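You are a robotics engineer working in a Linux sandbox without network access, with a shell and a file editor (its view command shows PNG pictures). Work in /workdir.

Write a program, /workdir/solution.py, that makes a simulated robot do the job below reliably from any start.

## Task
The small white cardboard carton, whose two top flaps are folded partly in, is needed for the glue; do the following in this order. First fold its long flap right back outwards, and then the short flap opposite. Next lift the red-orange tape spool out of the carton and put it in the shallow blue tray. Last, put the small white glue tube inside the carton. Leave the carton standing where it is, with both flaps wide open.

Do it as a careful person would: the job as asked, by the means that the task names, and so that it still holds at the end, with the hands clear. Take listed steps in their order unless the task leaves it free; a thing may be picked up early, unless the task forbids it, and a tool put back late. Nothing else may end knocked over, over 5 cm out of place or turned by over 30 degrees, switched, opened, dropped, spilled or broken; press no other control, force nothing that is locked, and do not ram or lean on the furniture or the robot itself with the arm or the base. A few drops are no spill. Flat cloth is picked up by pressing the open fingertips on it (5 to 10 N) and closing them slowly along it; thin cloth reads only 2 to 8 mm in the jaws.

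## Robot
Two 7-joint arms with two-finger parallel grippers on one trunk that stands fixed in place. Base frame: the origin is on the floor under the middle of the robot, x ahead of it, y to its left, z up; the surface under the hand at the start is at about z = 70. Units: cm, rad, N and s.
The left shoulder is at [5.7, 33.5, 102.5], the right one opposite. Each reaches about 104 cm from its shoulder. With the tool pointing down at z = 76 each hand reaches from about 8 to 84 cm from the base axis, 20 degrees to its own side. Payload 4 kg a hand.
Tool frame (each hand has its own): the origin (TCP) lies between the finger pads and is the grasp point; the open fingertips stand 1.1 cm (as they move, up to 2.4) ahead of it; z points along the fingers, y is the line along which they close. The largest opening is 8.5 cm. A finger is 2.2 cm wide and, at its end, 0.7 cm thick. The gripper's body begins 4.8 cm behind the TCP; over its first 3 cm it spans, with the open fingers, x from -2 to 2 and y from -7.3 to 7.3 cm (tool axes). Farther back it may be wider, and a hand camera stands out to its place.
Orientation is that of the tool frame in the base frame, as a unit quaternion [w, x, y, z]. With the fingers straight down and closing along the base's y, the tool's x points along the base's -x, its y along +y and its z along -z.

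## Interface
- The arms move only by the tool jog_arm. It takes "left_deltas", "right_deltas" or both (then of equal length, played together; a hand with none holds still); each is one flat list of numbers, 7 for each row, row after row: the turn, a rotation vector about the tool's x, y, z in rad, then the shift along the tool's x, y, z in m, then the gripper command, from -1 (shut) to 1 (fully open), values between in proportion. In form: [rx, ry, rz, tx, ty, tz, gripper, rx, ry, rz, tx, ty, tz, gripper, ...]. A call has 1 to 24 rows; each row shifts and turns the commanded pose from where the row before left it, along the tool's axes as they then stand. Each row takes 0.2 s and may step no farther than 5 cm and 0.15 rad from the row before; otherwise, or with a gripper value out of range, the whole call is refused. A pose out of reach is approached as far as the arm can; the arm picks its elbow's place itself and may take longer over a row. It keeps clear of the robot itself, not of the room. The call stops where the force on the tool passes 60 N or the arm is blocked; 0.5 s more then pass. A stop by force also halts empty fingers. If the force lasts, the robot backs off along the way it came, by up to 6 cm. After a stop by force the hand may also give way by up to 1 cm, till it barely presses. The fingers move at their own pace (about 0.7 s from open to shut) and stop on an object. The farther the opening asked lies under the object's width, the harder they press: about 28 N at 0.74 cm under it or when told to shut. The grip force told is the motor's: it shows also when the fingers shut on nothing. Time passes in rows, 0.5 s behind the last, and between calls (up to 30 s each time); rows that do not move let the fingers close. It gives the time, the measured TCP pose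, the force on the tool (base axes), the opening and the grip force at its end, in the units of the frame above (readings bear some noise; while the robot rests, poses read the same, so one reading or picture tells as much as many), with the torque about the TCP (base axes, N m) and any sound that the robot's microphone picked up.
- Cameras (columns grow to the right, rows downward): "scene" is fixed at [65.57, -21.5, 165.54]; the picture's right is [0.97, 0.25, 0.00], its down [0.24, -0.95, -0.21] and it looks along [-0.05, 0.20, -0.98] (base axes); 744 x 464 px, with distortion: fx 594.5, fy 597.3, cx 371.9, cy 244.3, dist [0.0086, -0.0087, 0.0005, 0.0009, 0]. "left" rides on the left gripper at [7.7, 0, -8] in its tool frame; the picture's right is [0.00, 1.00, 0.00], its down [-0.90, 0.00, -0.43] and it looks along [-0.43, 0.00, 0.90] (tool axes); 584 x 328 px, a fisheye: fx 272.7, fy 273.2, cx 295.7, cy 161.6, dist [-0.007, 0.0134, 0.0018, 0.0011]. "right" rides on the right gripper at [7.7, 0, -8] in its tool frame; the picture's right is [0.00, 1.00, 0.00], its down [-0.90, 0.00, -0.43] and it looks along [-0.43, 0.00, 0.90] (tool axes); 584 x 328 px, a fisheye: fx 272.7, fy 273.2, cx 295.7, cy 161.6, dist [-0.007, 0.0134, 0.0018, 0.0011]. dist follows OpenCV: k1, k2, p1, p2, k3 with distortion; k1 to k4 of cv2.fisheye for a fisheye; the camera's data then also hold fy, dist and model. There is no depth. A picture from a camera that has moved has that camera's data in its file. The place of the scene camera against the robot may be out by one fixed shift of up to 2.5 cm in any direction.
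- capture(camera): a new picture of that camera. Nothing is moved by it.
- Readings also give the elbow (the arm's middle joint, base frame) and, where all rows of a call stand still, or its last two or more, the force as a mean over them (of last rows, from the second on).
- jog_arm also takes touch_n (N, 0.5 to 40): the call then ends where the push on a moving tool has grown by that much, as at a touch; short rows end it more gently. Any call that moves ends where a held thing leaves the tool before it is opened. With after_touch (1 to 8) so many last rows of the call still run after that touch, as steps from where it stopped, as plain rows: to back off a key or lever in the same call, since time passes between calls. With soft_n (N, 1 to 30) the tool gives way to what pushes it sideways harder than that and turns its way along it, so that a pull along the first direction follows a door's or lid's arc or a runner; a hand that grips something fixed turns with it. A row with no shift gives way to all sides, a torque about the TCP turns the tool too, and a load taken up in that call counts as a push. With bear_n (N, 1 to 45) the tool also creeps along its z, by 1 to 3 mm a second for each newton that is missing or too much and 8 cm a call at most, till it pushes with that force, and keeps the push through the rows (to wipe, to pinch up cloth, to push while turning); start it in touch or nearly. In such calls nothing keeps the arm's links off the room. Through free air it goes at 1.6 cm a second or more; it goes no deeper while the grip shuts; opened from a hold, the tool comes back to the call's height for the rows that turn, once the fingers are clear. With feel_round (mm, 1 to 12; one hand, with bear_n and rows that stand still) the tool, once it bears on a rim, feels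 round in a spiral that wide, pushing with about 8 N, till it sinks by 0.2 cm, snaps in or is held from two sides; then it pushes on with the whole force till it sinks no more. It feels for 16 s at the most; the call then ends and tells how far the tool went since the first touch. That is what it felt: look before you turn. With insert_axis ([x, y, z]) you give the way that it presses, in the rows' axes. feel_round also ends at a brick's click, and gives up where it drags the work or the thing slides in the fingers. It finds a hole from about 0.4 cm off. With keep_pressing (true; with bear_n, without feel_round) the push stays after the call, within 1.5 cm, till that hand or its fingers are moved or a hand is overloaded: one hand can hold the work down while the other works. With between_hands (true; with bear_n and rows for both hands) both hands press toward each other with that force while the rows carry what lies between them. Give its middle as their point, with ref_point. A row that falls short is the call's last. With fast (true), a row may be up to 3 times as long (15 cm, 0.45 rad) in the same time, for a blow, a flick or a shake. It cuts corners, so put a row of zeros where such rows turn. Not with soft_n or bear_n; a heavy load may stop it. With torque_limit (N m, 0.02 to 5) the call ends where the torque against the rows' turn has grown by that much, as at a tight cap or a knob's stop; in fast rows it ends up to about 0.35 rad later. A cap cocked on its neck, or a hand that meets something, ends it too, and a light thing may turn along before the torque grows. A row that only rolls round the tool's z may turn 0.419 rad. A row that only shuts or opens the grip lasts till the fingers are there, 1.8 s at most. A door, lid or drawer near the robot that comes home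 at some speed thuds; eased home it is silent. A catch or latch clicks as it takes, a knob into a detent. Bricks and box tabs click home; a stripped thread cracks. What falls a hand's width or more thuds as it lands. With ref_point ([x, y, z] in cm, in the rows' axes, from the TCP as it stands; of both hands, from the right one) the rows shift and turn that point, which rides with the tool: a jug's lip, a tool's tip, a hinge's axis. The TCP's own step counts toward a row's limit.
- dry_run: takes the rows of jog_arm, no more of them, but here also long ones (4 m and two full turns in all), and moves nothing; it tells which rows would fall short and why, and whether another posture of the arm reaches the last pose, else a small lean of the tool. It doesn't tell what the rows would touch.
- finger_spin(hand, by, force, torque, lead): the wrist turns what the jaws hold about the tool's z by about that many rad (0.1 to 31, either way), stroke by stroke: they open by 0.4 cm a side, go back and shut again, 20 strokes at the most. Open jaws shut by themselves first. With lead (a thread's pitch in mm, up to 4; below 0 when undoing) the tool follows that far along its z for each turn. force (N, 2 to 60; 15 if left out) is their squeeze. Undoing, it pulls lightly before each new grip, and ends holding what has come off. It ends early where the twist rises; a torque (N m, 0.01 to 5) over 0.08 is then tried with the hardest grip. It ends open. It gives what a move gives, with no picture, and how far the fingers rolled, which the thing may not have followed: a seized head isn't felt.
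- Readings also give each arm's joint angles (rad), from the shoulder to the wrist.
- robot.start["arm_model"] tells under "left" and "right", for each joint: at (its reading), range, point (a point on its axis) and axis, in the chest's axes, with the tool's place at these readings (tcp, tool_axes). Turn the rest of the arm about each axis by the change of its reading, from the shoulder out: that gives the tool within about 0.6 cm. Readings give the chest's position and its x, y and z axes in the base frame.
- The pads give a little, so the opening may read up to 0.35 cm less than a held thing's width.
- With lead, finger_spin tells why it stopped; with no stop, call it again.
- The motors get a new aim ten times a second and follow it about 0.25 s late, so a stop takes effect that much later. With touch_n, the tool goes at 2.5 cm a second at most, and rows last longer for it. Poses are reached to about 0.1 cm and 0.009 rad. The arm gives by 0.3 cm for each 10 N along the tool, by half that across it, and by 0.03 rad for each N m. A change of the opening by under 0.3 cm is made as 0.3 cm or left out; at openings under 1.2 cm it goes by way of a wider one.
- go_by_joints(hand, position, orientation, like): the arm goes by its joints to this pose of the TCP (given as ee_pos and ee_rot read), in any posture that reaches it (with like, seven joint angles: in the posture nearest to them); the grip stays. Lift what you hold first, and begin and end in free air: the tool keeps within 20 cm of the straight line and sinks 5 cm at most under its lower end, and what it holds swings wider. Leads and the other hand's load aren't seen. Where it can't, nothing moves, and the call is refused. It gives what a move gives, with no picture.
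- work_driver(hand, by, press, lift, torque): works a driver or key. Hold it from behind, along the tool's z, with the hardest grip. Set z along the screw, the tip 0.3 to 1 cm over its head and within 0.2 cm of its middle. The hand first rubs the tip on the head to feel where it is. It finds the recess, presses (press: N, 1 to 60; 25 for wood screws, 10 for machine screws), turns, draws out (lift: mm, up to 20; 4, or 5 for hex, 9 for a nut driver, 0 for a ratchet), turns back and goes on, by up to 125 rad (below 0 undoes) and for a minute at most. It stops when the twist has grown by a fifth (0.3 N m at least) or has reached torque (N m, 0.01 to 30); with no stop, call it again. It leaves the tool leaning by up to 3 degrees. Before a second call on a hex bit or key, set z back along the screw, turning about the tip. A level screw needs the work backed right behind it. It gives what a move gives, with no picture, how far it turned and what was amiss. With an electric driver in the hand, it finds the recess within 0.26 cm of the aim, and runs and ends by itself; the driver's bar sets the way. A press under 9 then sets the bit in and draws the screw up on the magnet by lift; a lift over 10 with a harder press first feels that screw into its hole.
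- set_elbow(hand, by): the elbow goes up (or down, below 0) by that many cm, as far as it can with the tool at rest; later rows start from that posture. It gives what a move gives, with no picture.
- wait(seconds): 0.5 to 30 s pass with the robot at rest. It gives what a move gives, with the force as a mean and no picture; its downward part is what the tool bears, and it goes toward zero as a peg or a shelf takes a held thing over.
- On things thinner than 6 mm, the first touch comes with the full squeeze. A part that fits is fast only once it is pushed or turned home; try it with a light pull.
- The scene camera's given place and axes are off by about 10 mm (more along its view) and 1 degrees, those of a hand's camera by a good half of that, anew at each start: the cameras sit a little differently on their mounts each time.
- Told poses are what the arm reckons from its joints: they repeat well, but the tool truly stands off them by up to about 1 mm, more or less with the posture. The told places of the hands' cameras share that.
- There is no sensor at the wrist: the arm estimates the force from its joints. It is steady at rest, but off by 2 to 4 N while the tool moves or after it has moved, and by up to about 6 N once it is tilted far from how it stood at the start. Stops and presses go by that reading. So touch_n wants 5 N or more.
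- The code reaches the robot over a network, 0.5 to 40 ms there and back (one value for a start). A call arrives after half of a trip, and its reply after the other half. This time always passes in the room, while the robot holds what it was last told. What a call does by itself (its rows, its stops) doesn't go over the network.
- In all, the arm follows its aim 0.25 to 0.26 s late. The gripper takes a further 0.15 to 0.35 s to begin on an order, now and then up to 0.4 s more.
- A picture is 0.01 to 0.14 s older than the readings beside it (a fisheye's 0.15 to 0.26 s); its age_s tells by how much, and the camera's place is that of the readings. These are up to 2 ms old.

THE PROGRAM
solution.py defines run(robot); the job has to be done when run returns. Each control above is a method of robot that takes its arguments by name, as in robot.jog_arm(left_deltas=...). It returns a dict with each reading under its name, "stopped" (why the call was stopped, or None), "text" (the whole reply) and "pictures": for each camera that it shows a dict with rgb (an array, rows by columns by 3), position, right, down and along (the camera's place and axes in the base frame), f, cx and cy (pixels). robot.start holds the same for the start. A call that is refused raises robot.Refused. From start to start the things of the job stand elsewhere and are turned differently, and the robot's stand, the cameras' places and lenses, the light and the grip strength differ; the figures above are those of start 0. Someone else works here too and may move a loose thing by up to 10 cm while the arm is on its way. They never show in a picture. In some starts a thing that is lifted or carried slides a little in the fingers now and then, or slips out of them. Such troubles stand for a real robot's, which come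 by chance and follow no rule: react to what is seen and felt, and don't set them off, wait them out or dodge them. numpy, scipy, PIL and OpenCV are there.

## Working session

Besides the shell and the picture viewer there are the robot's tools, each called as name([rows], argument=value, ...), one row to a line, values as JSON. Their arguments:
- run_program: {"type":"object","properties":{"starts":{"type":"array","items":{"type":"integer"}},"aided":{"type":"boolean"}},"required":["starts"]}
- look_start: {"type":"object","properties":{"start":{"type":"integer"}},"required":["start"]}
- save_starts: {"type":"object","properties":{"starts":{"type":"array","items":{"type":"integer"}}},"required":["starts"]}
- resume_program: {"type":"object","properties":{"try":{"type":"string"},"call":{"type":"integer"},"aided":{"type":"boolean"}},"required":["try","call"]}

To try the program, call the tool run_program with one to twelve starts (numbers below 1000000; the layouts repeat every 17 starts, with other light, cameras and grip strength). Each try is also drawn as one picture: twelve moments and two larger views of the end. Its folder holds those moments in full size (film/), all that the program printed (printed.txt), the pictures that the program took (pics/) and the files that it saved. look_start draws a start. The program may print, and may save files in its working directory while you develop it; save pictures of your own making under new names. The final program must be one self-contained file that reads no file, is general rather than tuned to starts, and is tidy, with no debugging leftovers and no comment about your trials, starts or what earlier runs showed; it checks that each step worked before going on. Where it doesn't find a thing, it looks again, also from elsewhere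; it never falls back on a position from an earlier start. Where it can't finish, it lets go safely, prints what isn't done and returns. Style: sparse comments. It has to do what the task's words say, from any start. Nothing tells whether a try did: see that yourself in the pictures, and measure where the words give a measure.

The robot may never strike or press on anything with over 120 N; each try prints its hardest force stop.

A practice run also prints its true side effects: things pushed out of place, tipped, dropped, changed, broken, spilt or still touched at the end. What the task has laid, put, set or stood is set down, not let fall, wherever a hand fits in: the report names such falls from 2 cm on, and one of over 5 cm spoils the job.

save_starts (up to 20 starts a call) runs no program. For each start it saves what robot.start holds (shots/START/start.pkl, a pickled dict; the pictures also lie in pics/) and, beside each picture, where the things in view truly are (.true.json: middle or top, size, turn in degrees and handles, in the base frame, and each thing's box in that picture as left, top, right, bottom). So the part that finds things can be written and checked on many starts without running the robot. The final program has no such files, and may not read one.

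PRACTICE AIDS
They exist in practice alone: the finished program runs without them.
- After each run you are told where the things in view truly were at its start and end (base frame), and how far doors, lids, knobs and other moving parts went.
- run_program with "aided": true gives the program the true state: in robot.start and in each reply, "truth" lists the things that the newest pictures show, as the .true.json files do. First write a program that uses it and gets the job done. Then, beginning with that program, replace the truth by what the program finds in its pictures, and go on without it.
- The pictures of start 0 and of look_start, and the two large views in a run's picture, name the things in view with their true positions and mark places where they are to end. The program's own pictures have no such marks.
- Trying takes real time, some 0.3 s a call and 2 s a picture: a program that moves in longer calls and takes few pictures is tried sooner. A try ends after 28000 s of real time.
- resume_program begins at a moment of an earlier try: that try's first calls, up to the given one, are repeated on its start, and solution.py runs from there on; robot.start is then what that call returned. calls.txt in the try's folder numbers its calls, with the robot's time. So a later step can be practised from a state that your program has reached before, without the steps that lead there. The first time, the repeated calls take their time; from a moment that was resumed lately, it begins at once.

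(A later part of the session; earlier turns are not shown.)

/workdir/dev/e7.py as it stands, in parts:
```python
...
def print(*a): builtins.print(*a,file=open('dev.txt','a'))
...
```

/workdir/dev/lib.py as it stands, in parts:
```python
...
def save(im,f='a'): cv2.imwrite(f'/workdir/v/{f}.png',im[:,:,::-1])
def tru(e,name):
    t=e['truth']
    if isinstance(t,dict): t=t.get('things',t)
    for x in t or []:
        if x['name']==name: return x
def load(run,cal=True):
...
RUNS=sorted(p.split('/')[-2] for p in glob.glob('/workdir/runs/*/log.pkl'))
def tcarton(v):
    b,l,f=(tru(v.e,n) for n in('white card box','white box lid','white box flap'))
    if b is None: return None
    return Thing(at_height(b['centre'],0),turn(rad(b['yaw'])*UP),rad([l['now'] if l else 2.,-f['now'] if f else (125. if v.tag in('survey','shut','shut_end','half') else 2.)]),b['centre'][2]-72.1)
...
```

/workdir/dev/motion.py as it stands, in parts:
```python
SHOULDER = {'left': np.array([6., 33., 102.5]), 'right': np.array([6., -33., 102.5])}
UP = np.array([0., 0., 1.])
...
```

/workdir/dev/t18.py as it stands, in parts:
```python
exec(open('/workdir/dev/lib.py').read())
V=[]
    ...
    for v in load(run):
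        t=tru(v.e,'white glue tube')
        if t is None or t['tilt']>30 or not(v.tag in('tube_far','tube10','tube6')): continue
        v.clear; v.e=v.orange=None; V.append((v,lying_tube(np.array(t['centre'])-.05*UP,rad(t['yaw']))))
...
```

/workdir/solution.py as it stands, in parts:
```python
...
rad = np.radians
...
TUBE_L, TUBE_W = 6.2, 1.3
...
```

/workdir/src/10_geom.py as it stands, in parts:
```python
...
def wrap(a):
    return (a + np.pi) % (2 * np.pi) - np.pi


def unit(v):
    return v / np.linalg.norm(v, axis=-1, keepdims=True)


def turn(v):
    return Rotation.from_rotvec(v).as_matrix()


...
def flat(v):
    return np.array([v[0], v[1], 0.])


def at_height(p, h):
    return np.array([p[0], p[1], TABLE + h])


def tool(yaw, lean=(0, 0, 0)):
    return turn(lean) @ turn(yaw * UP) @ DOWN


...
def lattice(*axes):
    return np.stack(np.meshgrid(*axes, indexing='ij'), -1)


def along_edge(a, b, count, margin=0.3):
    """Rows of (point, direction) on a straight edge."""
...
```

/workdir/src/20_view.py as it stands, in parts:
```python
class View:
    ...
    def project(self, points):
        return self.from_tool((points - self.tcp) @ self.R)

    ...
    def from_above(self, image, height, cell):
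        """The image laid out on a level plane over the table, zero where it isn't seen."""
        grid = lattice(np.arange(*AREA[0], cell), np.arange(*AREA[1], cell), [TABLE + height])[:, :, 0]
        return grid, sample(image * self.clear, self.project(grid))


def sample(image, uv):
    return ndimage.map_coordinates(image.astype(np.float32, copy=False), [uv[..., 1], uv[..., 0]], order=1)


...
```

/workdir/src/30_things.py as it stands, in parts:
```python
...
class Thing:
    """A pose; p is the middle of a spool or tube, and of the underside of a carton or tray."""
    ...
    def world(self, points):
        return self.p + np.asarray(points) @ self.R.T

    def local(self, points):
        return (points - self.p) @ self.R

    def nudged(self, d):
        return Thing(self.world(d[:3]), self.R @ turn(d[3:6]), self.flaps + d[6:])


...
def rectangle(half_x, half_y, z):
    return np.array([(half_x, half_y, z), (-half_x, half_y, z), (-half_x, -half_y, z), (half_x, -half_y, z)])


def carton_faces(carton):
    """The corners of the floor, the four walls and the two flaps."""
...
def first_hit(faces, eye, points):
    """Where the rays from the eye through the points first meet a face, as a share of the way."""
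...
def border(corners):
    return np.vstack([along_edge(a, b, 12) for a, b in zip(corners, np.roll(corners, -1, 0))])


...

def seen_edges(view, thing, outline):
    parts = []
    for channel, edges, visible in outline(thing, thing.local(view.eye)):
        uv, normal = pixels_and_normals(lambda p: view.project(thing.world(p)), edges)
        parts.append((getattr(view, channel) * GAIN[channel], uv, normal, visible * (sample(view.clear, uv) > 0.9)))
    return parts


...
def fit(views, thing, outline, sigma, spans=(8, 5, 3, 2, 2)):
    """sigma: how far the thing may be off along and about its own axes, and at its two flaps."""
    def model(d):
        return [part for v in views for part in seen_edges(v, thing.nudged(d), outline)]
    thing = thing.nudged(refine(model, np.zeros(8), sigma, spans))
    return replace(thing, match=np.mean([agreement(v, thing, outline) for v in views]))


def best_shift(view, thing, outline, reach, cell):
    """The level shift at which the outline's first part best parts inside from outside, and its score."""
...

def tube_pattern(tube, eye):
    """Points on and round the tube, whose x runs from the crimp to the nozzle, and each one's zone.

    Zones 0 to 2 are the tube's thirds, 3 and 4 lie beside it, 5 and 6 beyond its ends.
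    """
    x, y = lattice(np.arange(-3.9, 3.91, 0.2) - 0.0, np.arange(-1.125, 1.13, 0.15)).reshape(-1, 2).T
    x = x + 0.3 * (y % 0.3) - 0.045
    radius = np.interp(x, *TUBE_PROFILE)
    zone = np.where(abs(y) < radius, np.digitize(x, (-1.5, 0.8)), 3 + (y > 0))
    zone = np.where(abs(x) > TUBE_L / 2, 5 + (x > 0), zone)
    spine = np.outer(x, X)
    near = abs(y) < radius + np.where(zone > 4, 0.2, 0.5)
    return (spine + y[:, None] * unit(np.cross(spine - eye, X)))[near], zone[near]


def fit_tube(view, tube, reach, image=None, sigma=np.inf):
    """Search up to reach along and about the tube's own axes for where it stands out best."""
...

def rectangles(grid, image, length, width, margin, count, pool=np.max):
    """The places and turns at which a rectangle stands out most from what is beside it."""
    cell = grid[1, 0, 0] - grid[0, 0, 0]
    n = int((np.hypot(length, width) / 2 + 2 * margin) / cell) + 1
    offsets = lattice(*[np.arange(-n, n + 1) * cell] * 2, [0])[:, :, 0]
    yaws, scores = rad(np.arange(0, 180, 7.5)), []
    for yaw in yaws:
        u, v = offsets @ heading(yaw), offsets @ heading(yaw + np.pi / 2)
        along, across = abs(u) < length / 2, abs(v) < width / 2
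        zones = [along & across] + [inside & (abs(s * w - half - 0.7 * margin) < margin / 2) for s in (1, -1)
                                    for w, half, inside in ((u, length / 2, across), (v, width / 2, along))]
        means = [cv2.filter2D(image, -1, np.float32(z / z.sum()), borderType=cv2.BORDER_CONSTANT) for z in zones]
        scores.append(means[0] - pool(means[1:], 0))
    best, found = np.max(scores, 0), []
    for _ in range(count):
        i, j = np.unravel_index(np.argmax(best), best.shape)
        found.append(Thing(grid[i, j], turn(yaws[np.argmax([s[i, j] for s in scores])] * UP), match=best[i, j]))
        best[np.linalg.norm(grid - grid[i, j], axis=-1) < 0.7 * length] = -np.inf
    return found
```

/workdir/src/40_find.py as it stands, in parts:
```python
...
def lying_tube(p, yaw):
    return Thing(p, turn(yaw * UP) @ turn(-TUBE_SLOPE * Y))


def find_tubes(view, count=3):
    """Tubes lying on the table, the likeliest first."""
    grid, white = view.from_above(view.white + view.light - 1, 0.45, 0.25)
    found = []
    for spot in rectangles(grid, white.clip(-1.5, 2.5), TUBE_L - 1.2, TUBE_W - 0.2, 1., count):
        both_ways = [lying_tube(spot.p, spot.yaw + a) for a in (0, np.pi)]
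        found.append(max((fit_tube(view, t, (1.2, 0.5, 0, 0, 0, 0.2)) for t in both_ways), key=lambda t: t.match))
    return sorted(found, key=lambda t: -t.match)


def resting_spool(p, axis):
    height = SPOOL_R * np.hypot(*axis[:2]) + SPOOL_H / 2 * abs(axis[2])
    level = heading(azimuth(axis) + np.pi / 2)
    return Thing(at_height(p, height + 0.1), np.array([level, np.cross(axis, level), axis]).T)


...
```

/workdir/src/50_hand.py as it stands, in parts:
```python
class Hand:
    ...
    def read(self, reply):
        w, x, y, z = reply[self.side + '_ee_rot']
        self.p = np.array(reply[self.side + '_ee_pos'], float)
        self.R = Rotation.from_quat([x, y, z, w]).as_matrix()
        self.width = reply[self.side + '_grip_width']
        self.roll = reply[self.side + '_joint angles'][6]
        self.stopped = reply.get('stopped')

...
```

View /workdir/v/a.png

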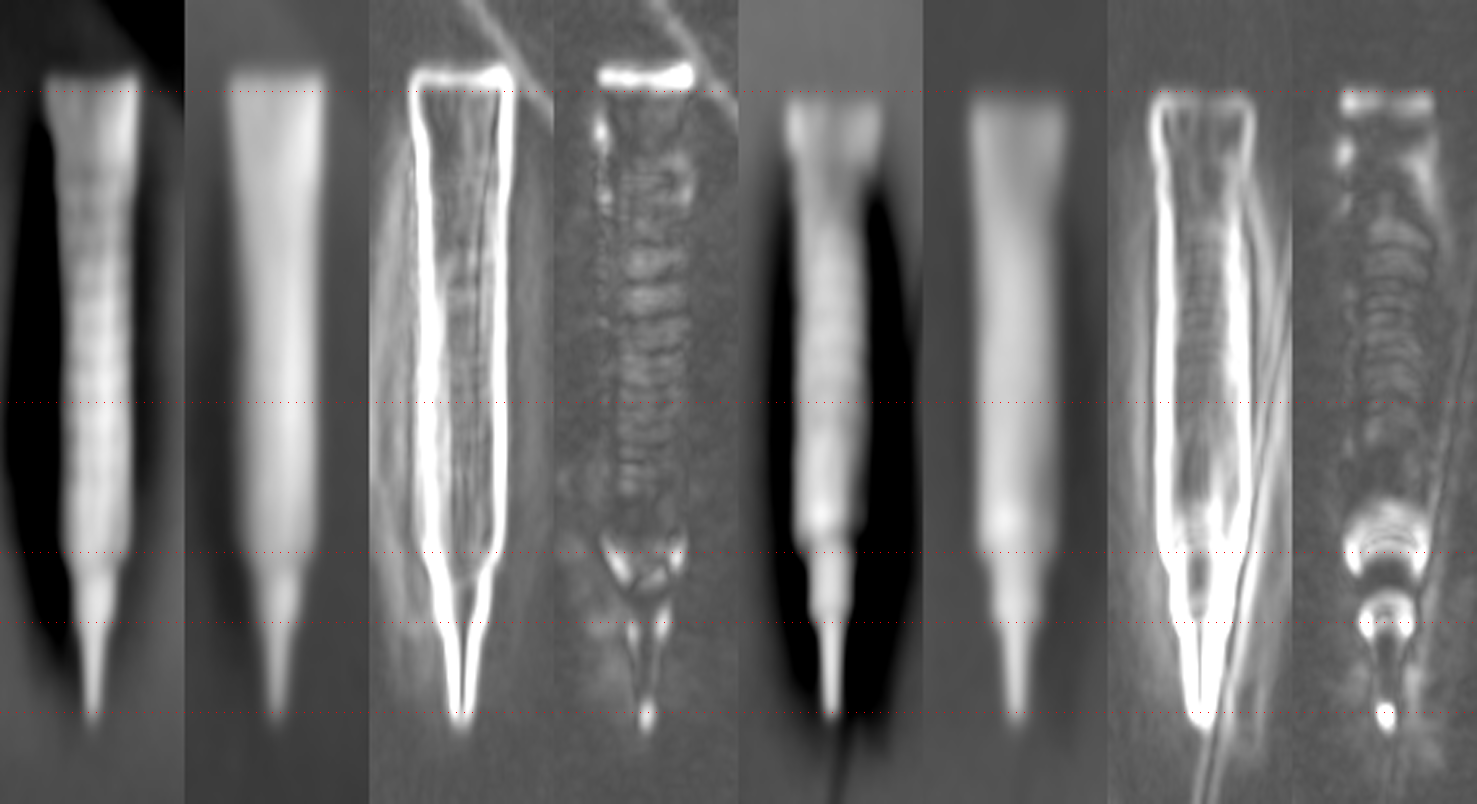

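```bash
cd /workdir && cat > dev/t19.py <<'E'
exec(open('/workdir/dev/lib.py').read())
V=[]
for run in RUNS:
    for v in load(run):
        t=tru(v.e,'white glue tube')
        if t is None or t['tilt']>30 or not(v.tag in('tube_far','tube10','tube6')): continue
        v.clear; v.e=v.orange=None; T=lying_tube(np.array(t['centre'])-.05*UP,rad(t['yaw']))
        c=fit_tube(v,T.nudged(np.r_[.4,.1,0,0,0,.05,0,0]),(1.2,.5,0,0,0,.2),1.5*v.white)
        V.append((v,T,c))
def rep(name,f):
    out={}
    for v,T,c in V:
        d=f(v,c); e=T.local(d.p)
        out.setdefault(v.tag,[]).append([e[0],e[0]*np.sign(T.local(v.eye)[0]),e[1],np.degrees(wrap(d.yaw-T.yaw))])
    print(name)
    for k,r in out.items():
        r=np.array(r); print('   ',k,'mean',r.mean(0),'std',r.std(0),'max',abs(r).max(0))
rep('region',lambda v,c:c)
def mk(chs,sides):
    def outline(t,eye):
        ends=np.vstack([along_edge((-3.17,.5,-.2),(-3.17,-.5,-.2),10,0),along_edge((3.12,-.04,0),(3.12,.04,0),4,0)])
        parts=[(ch,ends,np.ones(len(ends))) for ch in chs]
        if sides:
            x=np.r_[np.linspace(-2,1.2,6),2.5,2.8]; sp=np.outer(x,X); r=np.interp(x,*TUBE_PROFILE)[:,None]*unit(np.cross(sp-eye,X))
            e=np.vstack([np.hstack([sp+s*r,0*sp+s*X]) for s in(1,-1)])
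            parts.append(('white',e,np.ones(len(e))))
        return parts
    return outline
for chs in (['white'],['light'],['white','light']):
  for sides in (0,1):
    o=mk(chs,sides)
    rep(str(chs)+str(sides),lambda v,c:fit([v],c,o,[.4,.2*sides,0,0,0,.05*sides,0,0],(5,4,3)))
v,T,c=V[0]
for im,uv,n,s in seen_edges(v,T,mk(['white'],1)): print(np.sum(n*(v.project(T.p)-uv),1).round())
E
python3 dev/t19.py
```

```text
region
    tube_far mean [-0.045  0.074  0.039 -0.38 ] std [0.162 0.151 0.112 0.947] max [0.281 0.281 0.204 2.876]
    tube10 mean [-0.01   0.16   0.018 -0.288] std [0.176 0.074 0.082 0.673] max [0.295 0.295 0.16  1.15 ]
    tube6 mean [-0.006  0.159  0.026  0.15 ] std [0.185 0.095 0.084 0.804] max [0.383 0.383 0.136 1.15 ]
['white']0
    tube_far mean [ 0.012  0.127  0.039 -0.38 ] std [0.265 0.233 0.112 0.947] max [0.592 0.592 0.204 2.876]
    tube10 mean [ 0.074  0.253  0.018 -0.288] std [0.276 0.132 0.082 0.673] max [0.594 0.594 0.159 1.15 ]
    tube6 mean [0.068 0.25  0.025 0.15 ] std [0.298 0.176 0.084 0.804] max [0.667 0.667 0.136 1.15 ]
['white']1
    tube_far mean [ 0.022  0.131 -0.013 -0.551] std [0.263 0.23  0.309 1.728] max [0.569 0.569 0.403 2.608]
    tube10 mean [ 0.079  0.284 -0.104 -0.192] std [0.306 0.141 0.264 1.49 ] max [0.573 0.573 0.394 2.505]
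    tube6 mean [0.041 0.235 0.043 0.319] std [0.273 0.145 0.231 1.976] max [0.497 0.497 0.292 3.031]
['light']0
    tube_far mean [ 0.214  0.367  0.038 -0.38 ] std [0.413 0.287 0.114 0.947] max [0.705 0.705 0.211 2.876]
    tube10 mean [ 0.247  0.42   0.017 -0.288] std [0.381 0.174 0.08  0.673] max [0.617 0.617 0.153 1.15 ]
    tube6 mean [0.198 0.372 0.026 0.15 ] std [0.364 0.182 0.084 0.804] max [0.614 0.614 0.141 1.15 ]
['light']1
    tube_far mean [ 0.205  0.318 -0.033 -0.746] std [0.395 0.312 0.293 1.4  ] max [0.717 0.717 0.407 2.55 ]
    tube10 mean [ 0.234  0.462 -0.104 -0.248] std [0.428 0.157 0.264 1.477] max [0.635 0.635 0.397 2.412]
    tube6 mean [0.155 0.338 0.046 0.224] std [0.347 0.174 0.235 2.011] max [0.597 0.597 0.292 3.114]
['white', 'light']0
    tube_far mean [ 0.19   0.342  0.039 -0.38 ] std [0.414 0.3   0.113 0.947] max [0.718 0.718 0.211 2.876]
    tube10 mean [ 0.243  0.429  0.017 -0.288] std [0.392 0.169 0.081 0.673] max [0.627 0.627 0.153 1.15 ]
    tube6 mean [0.185 0.397 0.026 0.15 ] std [0.39  0.169 0.084 0.804] max [0.629 0.629 0.141 1.15 ]
['white', 'light']1
    tube_far mean [ 0.211  0.323 -0.035 -0.782] std [0.405 0.323 0.29  1.384] max [0.726 0.726 0.402 2.667]
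    tube10 mean [ 0.232  0.459 -0.105 -0.238] std [0.425 0.155 0.265 1.475] max [0.627 0.627 0.402 2.416]
    tube6 mean [0.136 0.36  0.047 0.228] std [0.37  0.162 0.236 2.034] max [0.613 0.613 0.292 3.123]
[-34. -34. -34. -34. -34. -34. -34. -34. -34. -34. -32. -32. -32. -32.]
[-7. -7. -6. -6. -6. -6. -2. -2. -7. -7. -6. -6. -6. -6. -2. -2.]
```

```bash
cd /workdir && sed -i 's/along_edge((-3.17,.5,-.2),(-3.17,-.5,-.2),10,0),along_edge((3.12,-.04,0),(3.12,.04,0),4,0)/along_edge((-3.17,-.5,-.2),(-3.17,.5,-.2),10,0),along_edge((3.12,.04,0),(3.12,-.04,0),4,0)/; s/0\*sp+s\*X/0*sp-s*X/' dev/t19.py && python3 dev/t19.py
```

```text
region
    tube_far mean [-0.045  0.074  0.039 -0.38 ] std [0.162 0.151 0.112 0.947] max [0.281 0.281 0.204 2.876]
    tube10 mean [-0.01   0.16   0.018 -0.288] std [0.176 0.074 0.082 0.673] max [0.295 0.295 0.16  1.15 ]
    tube6 mean [-0.006  0.159  0.026  0.15 ] std [0.185 0.095 0.084 0.804] max [0.383 0.383 0.136 1.15 ]
['white']0
    tube_far mean [ 0.     0.044  0.038 -0.38 ] std [0.082 0.069 0.114 0.947] max [0.117 0.117 0.203 2.876]
    tube10 mean [ 0.003  0.045  0.017 -0.288] std [0.069 0.052 0.082 0.673] max [0.096 0.096 0.16  1.15 ]
    tube6 mean [0.004 0.013 0.026 0.15 ] std [0.035 0.033 0.084 0.804] max [0.075 0.075 0.143 1.15 ]
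['white']1
    tube_far mean [ 0.002  0.045  0.038 -0.236] std [0.082 0.069 0.086 0.512] max [0.116 0.116 0.168 1.122]
    tube10 mean [ 0.005  0.046  0.028 -0.159] std [0.068 0.051 0.042 0.312] max [0.096 0.096 0.124 0.745]
    tube6 mean [ 0.007  0.012  0.014 -0.074] std [0.035 0.033 0.026 0.224] max [0.073 0.073 0.077 0.433]
['light']0
    tube_far mean [-0.042 -0.003  0.04  -0.38 ] std [0.121 0.128 0.112 0.947] max [0.336 0.336 0.204 2.876]
    tube10 mean [ 0.007  0.035  0.017 -0.288] std [0.062 0.051 0.082 0.673] max [0.089 0.089 0.16  1.15 ]
    tube6 mean [-0.025  0.038  0.025  0.15 ] std [0.124 0.121 0.084 0.804] max [0.383 0.383 0.136 1.15 ]
['light']1
    tube_far mean [-0.052 -0.012  0.036 -0.373] std [0.145 0.154 0.089 0.755] max [0.421 0.421 0.169 1.977]
    tube10 mean [ 0.009  0.035  0.025 -0.127] std [0.059 0.048 0.041 0.343] max [0.089 0.089 0.121 0.679]
    tube6 mean [ 0.014  0.     0.014 -0.077] std [0.038 0.04  0.025 0.23 ] max [0.065 0.065 0.075 0.422]
['white', 'light']0
    tube_far mean [-0.     0.042  0.038 -0.38 ] std [0.079 0.067 0.114 0.947] max [0.113 0.113 0.203 2.876]
    tube10 mean [ 0.006  0.041  0.017 -0.288] std [0.066 0.051 0.082 0.673] max [0.09 0.09 0.16 1.15]
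    tube6 mean [0.008 0.008 0.026 0.15 ] std [0.035 0.035 0.085 0.804] max [0.062 0.062 0.143 1.15 ]
['white', 'light']1
    tube_far mean [ 0.     0.043  0.037 -0.232] std [0.081 0.068 0.086 0.521] max [0.112 0.112 0.168 1.121]
    tube10 mean [ 0.008  0.042  0.027 -0.155] std [0.065 0.049 0.041 0.316] max [0.09  0.09  0.123 0.705]
    tube6 mean [ 0.011  0.007  0.015 -0.101] std [0.034 0.035 0.025 0.222] max [0.06  0.06  0.075 0.402]
[34. 34. 34. 34. 34. 34. 34. 34. 34. 34. 32. 32. 32. 32.]
[7. 7. 6. 6. 6. 6. 2. 2. 7. 7. 6. 6. 6. 6. 2. 2.]
```

```bash
cd /workdir && python3 - <<'E'
import re
s=open('src/30_things.py').read()
a=s.index('def tube_pattern'); b=s.index('def rectangles')
s=s[:a]+s[b:]
s=s.replace('''def seen_edges(''','''def tube_outline(tube, eye):
    """The sides and the two ends; the tube's x runs from the crimp to the nozzle."""
    x = np.r_[np.linspace(-2.8, 1.2, 9), 1.85, 2.1, 2.4, 2.6, 2.8]
    spine = np.outer(x, X)
    out = np.interp(x, *TUBE_PROFILE)[:, None] * unit(np.cross(spine - eye, X))
    edges = np.vstack([np.hstack([spine + s * out, 0 * spine - s * X]) for s in (1, -1)]
                      + [along_edge((-3.17, -0.5, -0.2), (-3.17, 0.5, -0.2), 8, 0),
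                         along_edge((3.12, 0.04, 0), (3.12, -0.04, 0), 3, 0)])
    return [('white', edges, np.ones(len(edges), bool))]


def seen_edges(''')
open('src/30_things.py','w').write(s)
s=open('src/40_find.py').read()
a=s.index('def find_tubes'); b=s.index('def resting_spool')
s=s[:a]+'''def find_tubes(view, count=3):
    """Tubes lying on the table, the likeliest first."""
    grid, white = view.from_above(view.white.clip(-1, 1.5), 0.45, 0.25)
    found = []
    for spot in rectangles(grid, white, TUBE_L - 1.2, TUBE_W - 0.2, 1., count):
        turns = [lying_tube(spot.p, spot.yaw + a + b) for a in (0, np.pi) for b in (-0.12, 0, 0.12)]
        ranked = sorted((best_shift(view, t, tube_outline, 1.4, 0.2) for t in turns), key=lambda e: -e[0])
        fits = [fit([view], t, tube_outline, [0.4, 0.2, 0, 0, 0, 0.08, 0, 0], (4, 3, 2)) for _, t in ranked[:4]]
        found.append(max(fits, key=lambda t: t.match))
    return sorted(found, key=lambda t: -t.match)


'''+s[b:]
open('src/40_find.py','w').write(s)
E
python3 dev/t12.py tube
```

```text
010_start7 0 left survey [ 53.796  -1.516 113.541   0.67    0.67    0.894] None
011_start0 15 left tube_at [   3.535   20.128 -145.915    0.534    0.534    0.965] None
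011_start15 1 right survey [-0.293 -0.272 -6.984  0.974  0.538  0.889] None
011_start2 1 right survey [-0.17   0.402 -2.196  0.944  0.567  0.84 ] None
011_start3 1 right survey [-0.406 -0.228  1.512  1.     0.532  0.872] None
011_start3 15 left tube_at [-4.099 -0.082 -8.086  0.373  0.373  0.84 ] None
011_start30 1 right survey [-0.217  0.542 -1.506  1.     0.511  0.918] None
011_start5 1 right survey [ 0.102  0.523 -1.066  0.92   0.567  0.869] None
survey 14 mean [-0.017  0.032 -0.064  0.954  0.604  0.901] std [0.125 0.156 2.363 0.078 0.075 0.033] 
      max [0.228 0.312 4.674 1.    0.769 0.945] min [-0.227 -0.223 -5.894  0.738  0.456  0.837]
tube_far 10 mean [ 0.003  0.035 -0.092  0.969  0.451  0.908] std [0.083 0.091 0.67  0.055 0.185 0.03 ] 
      max [0.097 0.175 0.863 1.    0.816 0.948] min [-0.119 -0.118 -1.139  0.821  0.206  0.851]
tube10 10 mean [ 0.004  0.024 -0.103  0.932  0.497  0.909] std [0.069 0.038 0.394 0.071 0.159 0.033] 
      max [0.082 0.109 0.438 1.    0.777 0.976] min [-0.1   -0.037 -0.846  0.795  0.309  0.847]
tube6 10 mean [ 0.004  0.013 -0.007  0.889  0.562  0.897] std [0.034 0.026 0.49  0.063 0.148 0.029] 
      max [0.065 0.067 1.05  0.972 0.747 0.961] min [-0.047 -0.029 -0.615  0.769  0.269  0.855]
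tube_at 7 mean [ 0.018  0.02  -0.178  0.803  0.459  0.895] std [0.052 0.038 0.341 0.085 0.167 0.035] 
      max [0.117 0.073 0.394 0.97  0.689 0.963] min [-0.038 -0.025 -0.663  0.667  0.118  0.858]
```

```bash
cd /workdir && cat > dev/t20.py <<'E'
exec(open('/workdir/dev/lib.py').read())
rows=[]
for run in RUNS:
    for v in load(run):
        if v.tag not in('survey','tube_far','tube10','tube6','tube_at','carton_held','shut_end'): continue
        t=tru(v.e,'white glue tube')
        for c in find_tubes(v,4):
            true=t is not None and np.linalg.norm(c.p-t['centre'])<1
            im,uv,n,seen=seen_edges(v,c,tube_outline)[0]
            sc=v.focal[0]/np.linalg.norm(v.eye-c.p)
            outs=sample(v.white,uv-.6*sc*n); lo=sample(v.light,uv-.9*sc*n)
            sp=v.project(c.world(np.outer(np.linspace(-2.7,1.9,12),X))); ins=sample(v.white,sp); li=sample(v.light,sp)
            rows.append((true,run,v.k,v.tag,c.p[:2],np.array([c.match,np.percentile(ins,15)-np.percentile(outs,85),np.median(ins),np.median(outs),np.std(outs),np.median(li),np.median(li)/np.median(lo),np.percentile(lo,10)/np.median(lo),seen.mean()])))
pickle.dump(rows,open('/tmp/rows.pkl','wb'))
T=np.array([r[-1] for r in rows if r[0]]); print(len(T)); print(T.min(0)); print(np.percentile(T,10,axis=0)); print(np.median(T,0)); print(T.max(0))
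for r in sorted([r for r in rows if not r[0] and r[-1][0]>.5],key=lambda r:-r[-1][1])[:18]: print(r[1:])
E
python3 dev/t20.py
```

```text
71
[ 0.309 -3.187 -0.197 -0.822  0.037  0.527  0.616  0.     0.538]
[ 0.775  0.194  1.031 -0.177  0.054  0.917  1.15   0.526  1.   ]
[ 0.949  1.007  1.635 -0.078  0.144  1.219  1.26   0.902  1.   ]
[1.    1.882 2.361 1.383 1.487 1.381 1.963 0.983 1.   ]
('011_start5', 12, 'tube_far', array([72.205,  7.042]), array([0.816, 3.236, 3.561, 0.   , 0.363, 1.535, 3.841, 0.   , 0.564]))
('011_start5', 12, 'tube_far', array([72.349,  6.748]), array([0.583, 2.966, 3.6  , 0.012, 0.398, 1.536, 4.187, 0.   , 0.513]))
('011_start3', 18, 'carton_held', array([76.353,  0.266]), array([0.587, 2.627, 3.561, 0.754, 0.29 , 1.209, 1.61 , 0.446, 1.   ]))
('011_start15', 13, 'tube10', array([70.518, -5.235]), array([  0.692,   2.397,   2.632,   0.   ,   0.468,   1.376, 116.455,   0.   ,   0.667]))
('011_start10', 18, 'carton_held', array([76.229, -0.09 ]), array([0.523, 2.215, 3.017, 0.434, 0.263, 1.25 , 1.588, 0.393, 1.   ]))
('011_start5', 17, 'carton_held', array([85.901, 47.569]), array([0.606, 1.69 , 1.873, 0.   , 0.543, 1.183, 4.618, 0.   , 0.718]))
('011_start0', 1, 'survey', array([ 90.683, -67.525]), array([0.609, 1.052, 3.296, 0.57 , 1.261, 1.539, 1.316, 0.534, 0.744]))
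('011_start30', 15, 'tube_at', array([92.   , 52.266]), array([ 0.51 ,  1.05 ,  1.775, -0.233,  0.861,  1.07 ,  4.024,  0.067,  1.   ]))
('010_start7', 17, 'carton_held', array([69.904, -4.073]), array([0.606, 0.874, 1.855, 0.   , 0.539, 0.506, 0.932, 0.445, 0.769]))
('011_start2', 1, 'survey', array([ 90.476, -67.316]), array([0.567, 0.856, 3.314, 0.449, 1.214, 1.616, 1.462, 0.549, 0.769]))
('011_start12', 1, 'survey', array([ 89.854, -68.37 ]), array([0.586, 0.697, 2.114, 0.57 , 1.27 , 1.293, 1.205, 0.527, 1.   ]))
('011_start15', 15, 'tube_at', array([ 42.563, -15.532]), array([0.689, 0.664, 1.042, 0.081, 0.144, 0.862, 1.033, 0.016, 0.846]))
('010_start7', 1, 'survey', array([ 91.852, -69.885]), array([ 0.544,  0.529,  0.85 , -0.285,  0.769,  1.385,  2.83 ,  0.032,  0.564]))
('011_start15', 18, 'carton_held', array([ 69.586, -32.276]), array([0.543, 0.517, 0.886, 0.125, 0.143, 0.766, 0.707, 0.   , 0.667]))
('010_start7', 0, 'survey', array([82.386, 57.394]), array([ 0.67 ,  0.502,  1.02 , -1.218,  1.128,  1.029,  2.022,  0.598,  1.   ]))
('011_start10', 13, 'tube10', array([45.941, 30.974]), array([ 0.777,  0.498,  0.622, -0.112,  0.256,  0.815,  1.148,  0.   ,  0.564]))
('011_start15', 1, 'survey', array([ 89.832, -68.167]), array([0.538, 0.486, 1.796, 0.593, 1.234, 1.344, 1.336, 0.718, 1.   ]))
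('011_start3', 12, 'tube_far', array([82.678, 53.105]), array([ 0.769,  0.485,  1.954, -1.832,  1.401,  1.008,  2.555,  0.693,  1.   ]))
```

```bash
cd /workdir && python3 - <<'E'
s=open('src/40_find.py').read()
a=s.index('def find_tubes'); b=s.index('def resting_spool')
s=s[:a]+'''def fit_tube(view, tube):
    """The match counts only as far as the tube has plain table round it."""
    tube = fit([view], tube, tube_outline, [0.4, 0.2, 0, 0, 0, 0.08, 0, 0], (4, 3, 2))
    uv = view.project(tube.world(border(rectangle(TUBE_L / 2 + 0.8, TUBE_W / 2 + 0.7, 0))[:, :3]))
    white = sample(view.white, uv)
    plain = (sample(view.clear, uv) > 0.9) & (abs(white - np.median(white).clip(-0.6, 0.4)) < 0.6)
    return replace(tube, match=tube.match * plain.mean() ** 2)


def find_tubes(view, count=4):
    """Tubes lying on the table, the likeliest first."""
    grid, white = view.from_above(view.white.clip(-1, 1.5), 0.45, 0.25)
    found = []
    for spot in rectangles(grid, white, TUBE_L - 1.2, TUBE_W - 0.2, 1., count):
        turns = [lying_tube(spot.p, spot.yaw + a + b) for a in (0, np.pi) for b in (-0.12, 0, 0.12)]
        ranked = sorted((best_shift(view, t, tube_outline, 1.4, 0.2) for t in turns), key=lambda e: -e[0])
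        found.append(max((fit_tube(view, t) for _, t in ranked[:4]), key=lambda t: t.match))
    return sorted(found, key=lambda t: -t.match)


'''+s[b:]
open('src/40_find.py','w').write(s)
E
cat > dev/t20.py <<'E'
exec(open('/workdir/dev/lib.py').read())
rows=[]
for run in RUNS:
    for v in load(run):
        if v.tag not in('survey','tube_far','tube10','tube6','tube_at','shut_end'): continue
        t=tru(v.e,'white glue tube'); got=False
        for c in find_tubes(v,4):
            true=t is not None and np.linalg.norm(c.p-t['centre'])<1; got|=true
            rows.append((true,run,v.k,v.side,v.tag,c.p[:2],round(c.match,2),np.degrees(wrap(c.yaw-rad(t['yaw']))).round() if true else 0))
        if t and not got: print('missed',run,v.k,v.side,v.tag,v.project(np.array(t['centre'])))
for r in sorted([r for r in rows if r[0]],key=lambda r:r[6])[:22]: print(r[1:])
print('flipped',[r[1:] for r in rows if abs(r[7])>20])
print()
for r in sorted([r for r in rows if not r[0]],key=lambda r:-r[6])[:6]: print(r[1:])
E
python3 dev/t20.py
```

```text
missed 010_start7 0 left survey [406.181 141.082]
missed 011_start3 15 left tube_at [288.181 221.299]
('011_start0', 15, 'left', 'tube_at', array([65.851, 31.12 ]), np.float64(0.06), np.float64(-160.0))
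('011_start15', 15, 'left', 'tube_at', array([58.829, 15.452]), np.float64(0.14), np.float64(-0.0))
('011_start0', 15, 'left', 'tube_at', array([66.505, 32.077]), np.float64(0.16), np.float64(4.0))
('011_start30', 15, 'left', 'tube_at', array([69.594, 22.178]), np.float64(0.16), np.float64(0.0))
('010_start1', 15, 'left', 'tube_at', array([63.106, 24.932]), np.float64(0.17), np.float64(-180.0))
('011_start12', 15, 'left', 'tube_at', array([67.36 ,  6.993]), np.float64(0.17), np.float64(-1.0))
('011_start10', 15, 'left', 'tube_at', array([62.509,  6.325]), np.float64(0.3), np.float64(0.0))
('010_start7', 15, 'left', 'tube_at', array([66.115,  6.101]), np.float64(0.33), np.float64(-0.0))
('010_start1', 2, 'left', 'shut_end', array([68.491, 20.797]), np.float64(0.36), np.float64(-3.0))
('011_start5', 15, 'left', 'tube_at', array([60.642, 45.867]), np.float64(0.42), np.float64(-1.0))
('011_start2', 2, 'right', 'shut_end', array([57.511, 21.386]), np.float64(0.45), np.float64(-0.0))
('010_start7', 1, 'right', 'survey', array([66.174,  5.739]), np.float64(0.49), np.float64(-160.0))
('010_start7', 2, 'right', 'shut_end', array([66.265,  6.238]), np.float64(0.5), np.float64(1.0))
('011_start3', 14, 'left', 'tube6', array([73.072, 27.198]), np.float64(0.65), np.float64(-0.0))
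('011_start12', 0, 'left', 'survey', array([67.478,  6.898]), np.float64(0.74), np.float64(-2.0))
('011_start5', 1, 'right', 'survey', array([61.075, 46.141]), np.float64(0.74), np.float64(-1.0))
('010_start7', 13, 'left', 'tube10', array([66.138,  6.157]), np.float64(0.76), np.float64(-0.0))
('011_start15', 2, 'right', 'shut_end', array([59.032, 15.553]), np.float64(0.77), np.float64(-4.0))
('010_start7', 14, 'left', 'tube6', array([66.105,  6.142]), np.float64(0.78), np.float64(-0.0))
('011_start3', 13, 'left', 'tube10', array([73.107, 27.281]), np.float64(0.78), np.float64(-0.0))
('011_start10', 12, 'left', 'tube_far', array([62.636,  6.345]), np.float64(0.8), np.float64(-1.0))
('011_start10', 14, 'left', 'tube6', array([62.578,  6.368]), np.float64(0.81), np.float64(0.0))
flipped [('010_start1', 15, 'left', 'tube_at', array([63.106, 24.932]), np.float64(0.17), np.float64(-180.0)), ('010_start7', 1, 'right', 'survey', array([66.174,  5.739]), np.float64(0.49), np.float64(-160.0)), ('011_start0', 15, 'left', 'tube_at', array([65.851, 31.12 ]), np.float64(0.06), np.float64(-160.0))]

('011_start2', 1, 'right', 'survey', array([ 71.578, -66.653]), np.float64(0.53), 0)
('011_start0', 15, 'left', 'tube_at', array([85.117, 23.328]), np.float64(0.51), 0)
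('011_start2', 2, 'right', 'shut_end', array([ 79.295, -30.665]), np.float64(0.46), 0)
('010_start1', 1, 'right', 'survey', array([ 75.458, -54.535]), np.float64(0.45), 0)
('011_start10', 1, 'right', 'survey', array([ 72.034, -61.504]), np.float64(0.44), 0)
('011_start30', 1, 'right', 'survey', array([ 77.53 , -56.183]), np.float64(0.44), 0)
```

```bash
cd /workdir && cat > dev/t21.py <<'E'
exec(open('/workdir/dev/lib.py').read())
tiles=[]
for run in RUNS:
    for v in load(run):
        if v.tag!='end': continue
        c=tcarton(v)
        if c is None or abs(c.match)>.3: continue
        g=lattice(np.arange(-3.6,3.61,.1),np.arange(-2.4,2.41,.1),[.6])[:,:,0]
        uv=v.project(c.world(g)); vis=(first_hit(carton_faces(c),c.local(v.eye),g.reshape(-1,3))>1).reshape(g.shape[:2])
        L=sample(v.light,uv); W=sample(v.white,uv)/L
        out=[]
        for im in (-W,np.log(L)*8,-W+np.log(L)*8):
            im=np.where(vis,im-np.median(im[vis]),0).astype(np.float32)
            r=rectangles(g,im,3.5,.9,.6,1)[0]; out.append((r.match.round(2),r.p[:2].round(1),round(np.degrees(r.yaw))))
        print(run,v.k,*out)
        tiles.append(np.hstack([np.clip(.5-(W-np.median(W))*.2,0,1)*vis,np.clip(.5+np.log(L/np.median(L)),0,1)*vis]))
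while len(tiles)%6: tiles.append(0*tiles[0])
im=np.vstack([np.hstack(tiles[i:i+6]) for i in range(0,len(tiles),6)])
save(np.dstack([cv2.resize((im*255).astype(np.uint8),None,fx=2.4,fy=2.4)]*3))
E
python3 dev/t21.py
```

```text
010_start1 20 (np.float32(0.45), array([ 2. , -0.6]), 45) (np.float32(2.11), array([-1.5,  1.6]), 7) (np.float32(2.3), array([-0.6, -0.1]), 7)
010_start1 21 (np.float32(0.72), array([ 2. , -0.6]), 30) (np.float32(1.4), array([-0.4,  0. ]), 7) (np.float32(1.81), array([-0.3,  0. ]), 7)
010_start7 20 (np.float32(0.38), array([ 2.1, -0.4]), 60) (np.float32(1.65), array([-1.4,  1.6]), 7) (np.float32(2.25), array([-0.2, -0.2]), 7)
010_start7 21 (np.float32(0.58), array([ 1.9, -0.7]), 30) (np.float32(1.56), array([-0.2, -0.2]), 15) (np.float32(2.0), array([-0.1, -0.1]), 15)
011_start0 20 (np.float32(0.36), array([1.9, 0.9]), 128) (np.float32(2.39), array([-0.6, -0.1]), 0) (np.float32(2.57), array([-0.6, -0.1]), 0)
011_start0 21 (np.float32(0.62), array([ 2. , -0.5]), 38) (np.float32(1.43), array([-0.7,  0.8]), 135) (np.float32(1.58), array([-0.2,  0. ]), 0)
011_start12 20 (np.float32(0.42), array([ 1.8, -0.8]), 45) (np.float32(1.63), array([-0.1, -0.2]), 0) (np.float32(1.79), array([ 0. , -0.2]), 0)
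011_start12 21 (np.float32(0.47), array([ 1.8, -0.7]), 30) (np.float32(1.45), array([ 0. , -0.1]), 7) (np.float32(1.8), array([-0.1, -0.1]), 7)
011_start30 20 (np.float32(0.43), array([ 2.1, -0.7]), 60) (np.float32(1.87), array([-0.1, -0.3]), 0) (np.float32(2.29), array([-0.1, -0.3]), 0)
011_start30 21 (np.float32(0.45), array([ 1.9, -0.8]), 30) (np.float32(1.28), array([ 0.1, -0.3]), 7) (np.float32(1.7), array([ 0.1, -0.3]), 7)
011_start5 20 (np.float32(0.41), array([1.7, 0.9]), 120) (np.float32(0.9), array([-0.7,  1.2]), 45) (np.float32(0.86), array([3.1, 0.6]), 82)
011_start5 21 (np.float32(0.39), array([2.7, 0.3]), 105) (np.float32(0.65), array([-1. ,  1.4]), 45) (np.float32(0.61), array([-0.9,  1.4]), 45)
```

View /workdir/v/a.png

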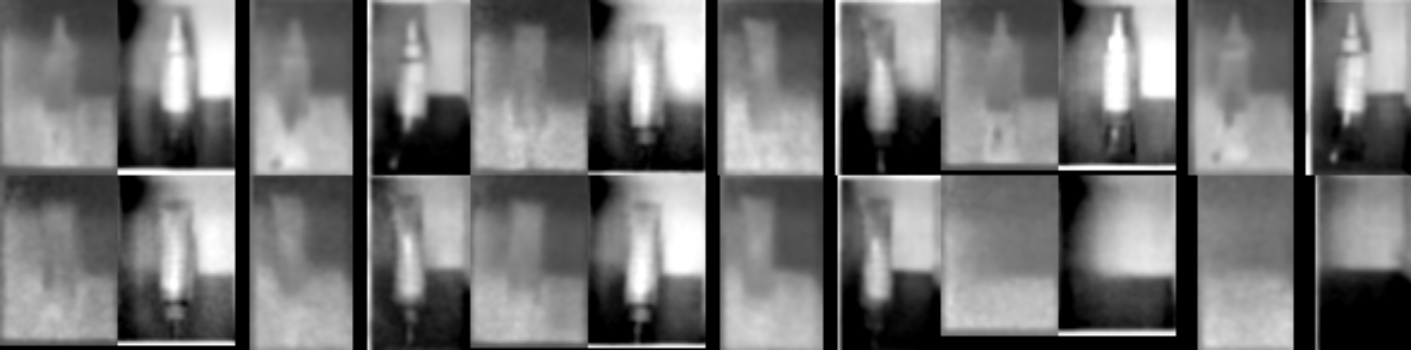

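```bash
cd /workdir && cat > dev/t22.py <<'E'
exec(open('/workdir/dev/lib.py').read())
for s in range(17):
    K={}
    for d in range(s,57,17):
      for f in glob.glob(f'/workdir/shots/{d}/pics/*.true.json'):
        for x in json.load(open(f))['things']: K.setdefault(x['name'],x)
    c,t,tr=K['white card box'],K.get('white glue tube'),K['blue board tray']
    C=Thing(at_height(c['centre'],0),turn(rad(c['yaw'])*UP),rad([3,3]))
    can=C.p+(8.6,45.4,0)
    out=[s,C.p[:2],'tray',tr['centre'][:2],tr['yaw']]
    if t:
        yaw=np.pi+wrap(2*(rad(t['yaw'])-np.pi))/2; R=tool(yaw); p=np.array(t['centre'])
        pts=C.world(np.vstack([border(f) for f in carton_faces(C)]))
        q=(pts-at_height(p,.2))@R
        span=np.interp(-q[:,2],[0,.6,3.8,4.5,7],[1.9,2.6,2.6,4.25,7.3])
        out+=['tube',p[:2],round(np.degrees(yaw)),'can-tcp %.1f can-cam %.1f'%(np.linalg.norm(flat(can-p)),np.linalg.norm(flat(can-p-7.7*R[:,0]))),'clear %.1f'%np.max([abs(q[:,0])-1.4,abs(q[:,1])-span],0).min()]
    out+=['L-tray %.0f R-tray %.0f'%tuple(np.linalg.norm(flat(tr['centre']-SHOULDER[h])) for h in('left','right'))]
    print(*out)
print({k:(v['centre'],v.get('size')) for k,v in K.items()})
E
python3 dev/t22.py; cat runs/011_start15/dev.txt | head -40; grep -n "left the tool" -B3 -A3 runs/011_start{5,15}/dev.txt | head -40
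```

```text
hand right 73.36530727415392 73.3
      26.3 white card box None [73.0, -5.0, 72.1] 0 0.0
      36.6 white card box None [73.0, -5.0, 72.1] 0 0.0
      36.6 white box lid 0.6 [73.0, 0.6, 74.2] None None
      36.6 white box flap -125.0 [73.0, -6.4, 75.9] None None
      47.6 white card box None [73.0, -5.0, 72.1] 0 0.0
      47.6 white box lid 0.5 [73.0, 0.6, 74.2] None None
      47.6 white box flap -1.4 [73.0, -9.5, 74.2] None None
lean 0.0
      50.5 white card box None [73.0, -5.0, 72.1] 0 0.0
      50.5 orange tape spool None [73.0, -5.0, 71.4] 0 -90.0
w 4.56 True [ 0.   -0.08 -0.03]
True [-0.01 -0.03  0.07]
w 4.25 19.2
True 4.25
      62.3 white card box None [72.9, -5.0, 72.1] 0 0.0
      62.3 orange tape spool None [72.9, -5.1, 76.1] 0 -90.0
4.25
      64.6 orange tape spool None [66.1, -5.1, 76.1] 0 -90.0
   STOP stopped in row 11 (right hand): the held thing left the tool; the commanded pose is now the measured one
False 3.6
      68.2 orange tape spool None [61.5, -27.0, 71.3] 0 -90.0
      68.2 blue board tray None [59.7, -36.1, 71.2] 0 -176.0
True 3.6
      70.5 orange tape spool None [61.5, -27.0, 71.3] 0 -90.0
      70.5 blue board tray None [59.7, -36.1, 71.2] 0 -176.0
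down True [-0.01  0.   -0.37]
      78.2 orange tape spool None [61.5, -27.0, 71.3] 0 -90.0
      85.2 white glue tube None [58.8, 15.5, 70.5] 5 176.0
      87.6 white glue tube None [58.8, 15.5, 70.5] 5 176.0
      90.2 white glue tube None [58.8, 15.5, 70.5] 5 176.0
      97.9 white glue tube None [58.8, 15.5, 70.5] 5 176.0
      97.9 white card box None [72.9, -5.0, 72.1] 0 0.0
      97.9 white box lid 0.3 [73.0, 0.6, 74.2] None None
w 1.21 15.8
True 1.21 [58.86 15.5  74.87]
      101.6 white glue tube None [58.9, 15.5, 75.1] 5 176.0
lean 8.000000000000021
1.21 [65.21 -5.   75.27]
      105.0 white glue tube None [65.2, -5.0, 75.6] 4 180.0
runs/011_start5/dev.txt-36-True 1.21 [60.63 45.87 74.86]
runs/011_start5/dev.txt-37-      111.5 white glue tube None [60.6, 45.8, 75.2] 5 -53.0
runs/011_start5/dev.txt-38-lean 0.0
runs/011_start5/dev.txt:39:   STOP stopped in row 3 (left hand): the held thing left the tool; the commanded pose is now the measured one
runs/011_start5/dev.txt-40-0.65 [61.39 39.17 74.88]
runs/011_start5/dev.txt-41-      113.8 white glue tube None [60.3, 43.9, 70.4] 165 -60.0
runs/011_start5/dev.txt-42-      113.8 white card box None [73.0, 4.9, 72.1] 0 0.0
--
runs/011_start15/dev.txt-17-      62.3 orange tape spool None [72.9, -5.1, 76.1] 0 -90.0
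runs/011_start15/dev.txt-18-4.25
runs/011_start15/dev.txt-19-      64.6 orange tape spool None [66.1, -5.1, 76.1] 0 -90.0
runs/011_start15/dev.txt:20:   STOP stopped in row 11 (right hand): the held thing left the tool; the commanded pose is now the measured one
runs/011_start15/dev.txt-21-False 3.6
runs/011_start15/dev.txt-22-      68.2 orange tape spool None [61.5, -27.0, 71.3] 0 -90.0
runs/011_start15/dev.txt-23-      68.2 blue board tray None [59.7, -36.1, 71.2] 0 -176.0Traceback (most recent call last):
  File "/workdir/dev/t22.py", line 13, in <module>
    pts=C.world(np.vstack([border(f) for f in carton_faces(C)]))
  File "sol", line 268, in world
ValueError: matmul: Input operand 1 has a mismatch in its core dimension 0, with gufunc signature (n?,k),(k,m?)->(n?,m?) (size 3 is different from 6)
```

```bash
cd /workdir && sed -i 's/np.vstack(\[border(f) for f in carton_faces(C)\]))/np.vstack([border(f) for f in carton_faces(C)])[:,:3])/' dev/t22.py && python3 dev/t22.py
```

```text
0 [73. -5.] tray [71.9, -19.3] 15.0 tube [66.3 31.3] 257 can-tcp 17.8 can-cam 13.7 clear 23.1 L-tray 84 R-tray 67
1 [78.  5.] tray [62.6, -37.2] -67.0 tube [68.4 20.6] 166 can-tcp 34.9 can-cam 33.4 clear 6.0 L-tray 90 R-tray 57
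2 [73. -5.] tray [73.2, -33.8] 113.0 tube [57.3 21.2] 161 can-tcp 31.0 can-cam 27.6 clear 15.6 L-tray 95 R-tray 67
3 [73.  0.] tray [70.4, -19.2] -171.0 tube [73.1 27.2] 239 can-tcp 20.1 can-cam 12.5 clear 12.6 L-tray 83 R-tray 66
4 [73.  0.] tray [58.5, -13.9] 175.0 tube [57.9 40.6] 124 can-tcp 24.2 can-cam 22.4 clear 31.5 L-tray 70 R-tray 56
5 [73.  5.] tray [74.2, -18.8] 60.0 tube [60.6 45.9] 128 can-tcp 21.5 can-cam 19.4 clear 29.4 L-tray 86 R-tray 70
6 [73. -5.] tray [62.8, -38.5] 17.0 tube [59.  12.3] 194 can-tcp 36.1 can-cam 30.3 clear 7.1 L-tray 91 R-tray 57
7 [73.  5.] tray [65.6, -12.0] 95.0 tube [66.1  6.1] 254 can-tcp 46.9 can-cam 39.2 clear -0.1 L-tray 75 R-tray 63
8 [68.  0.] tray [69.2, -30.8] 153.0 tube [52.  22.7] 151 can-tcp 33.5 can-cam 31.9 clear 16.2 L-tray 90 R-tray 63
9 [68. -5.] tray [52.5, -31.1] 122.0 tube [49.8 25.6] 165 can-tcp 30.6 can-cam 25.6 clear 18.2 L-tray 79 R-tray 47
10 [73.  0.] tray [65.7, -31.3] 131.0 tube [62.6  6.4] 226 can-tcp 43.4 can-cam 36.1 clear 2.5 L-tray 88 R-tray 60
11 [68.  0.] tray [61.9, -19.1] -63.0 tube [67.2 23.7] 121 can-tcp 23.6 can-cam 28.8 clear 10.0 L-tray 76 R-tray 58
12 [73. -5.] tray [61.7, -48.3] -71.0 tube [67.4  7. ] 195 can-tcp 36.3 can-cam 32.1 clear -0.1 L-tray 99 R-tray 58
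13 [78.  5.] tray [77.5, -15.7] 97.0 tube [69.5 22.2] 118 can-tcp 33.0 can-cam 37.5 clear 8.4 L-tray 87 R-tray 74
14 [73. -5.] tray [59.9, -42.7] -48.0 tube [57.9 20.5] 142 can-tcp 30.9 can-cam 30.3 clear 18.0 L-tray 93 R-tray 55
15 [73. -5.] tray [59.7, -35.9] -176.0 tube [58.8 15.5] 176 can-tcp 33.8 can-cam 29.6 clear 9.8 L-tray 87 R-tray 54
16 [68. -5.] tray [52.7, -38.1] -142.0 tube [54.8 36.7] 91 can-tcp 22.1 can-cam 24.5 clear 31.7 L-tray 85 R-tray 47Traceback (most recent call last):
  File "/workdir/dev/t22.py", line 19, in <module>
    print({k:(v['centre'],v.get('size')) for k,v in K.items()})
              ~^^^^^^^^^^
KeyError: 'centre'
```

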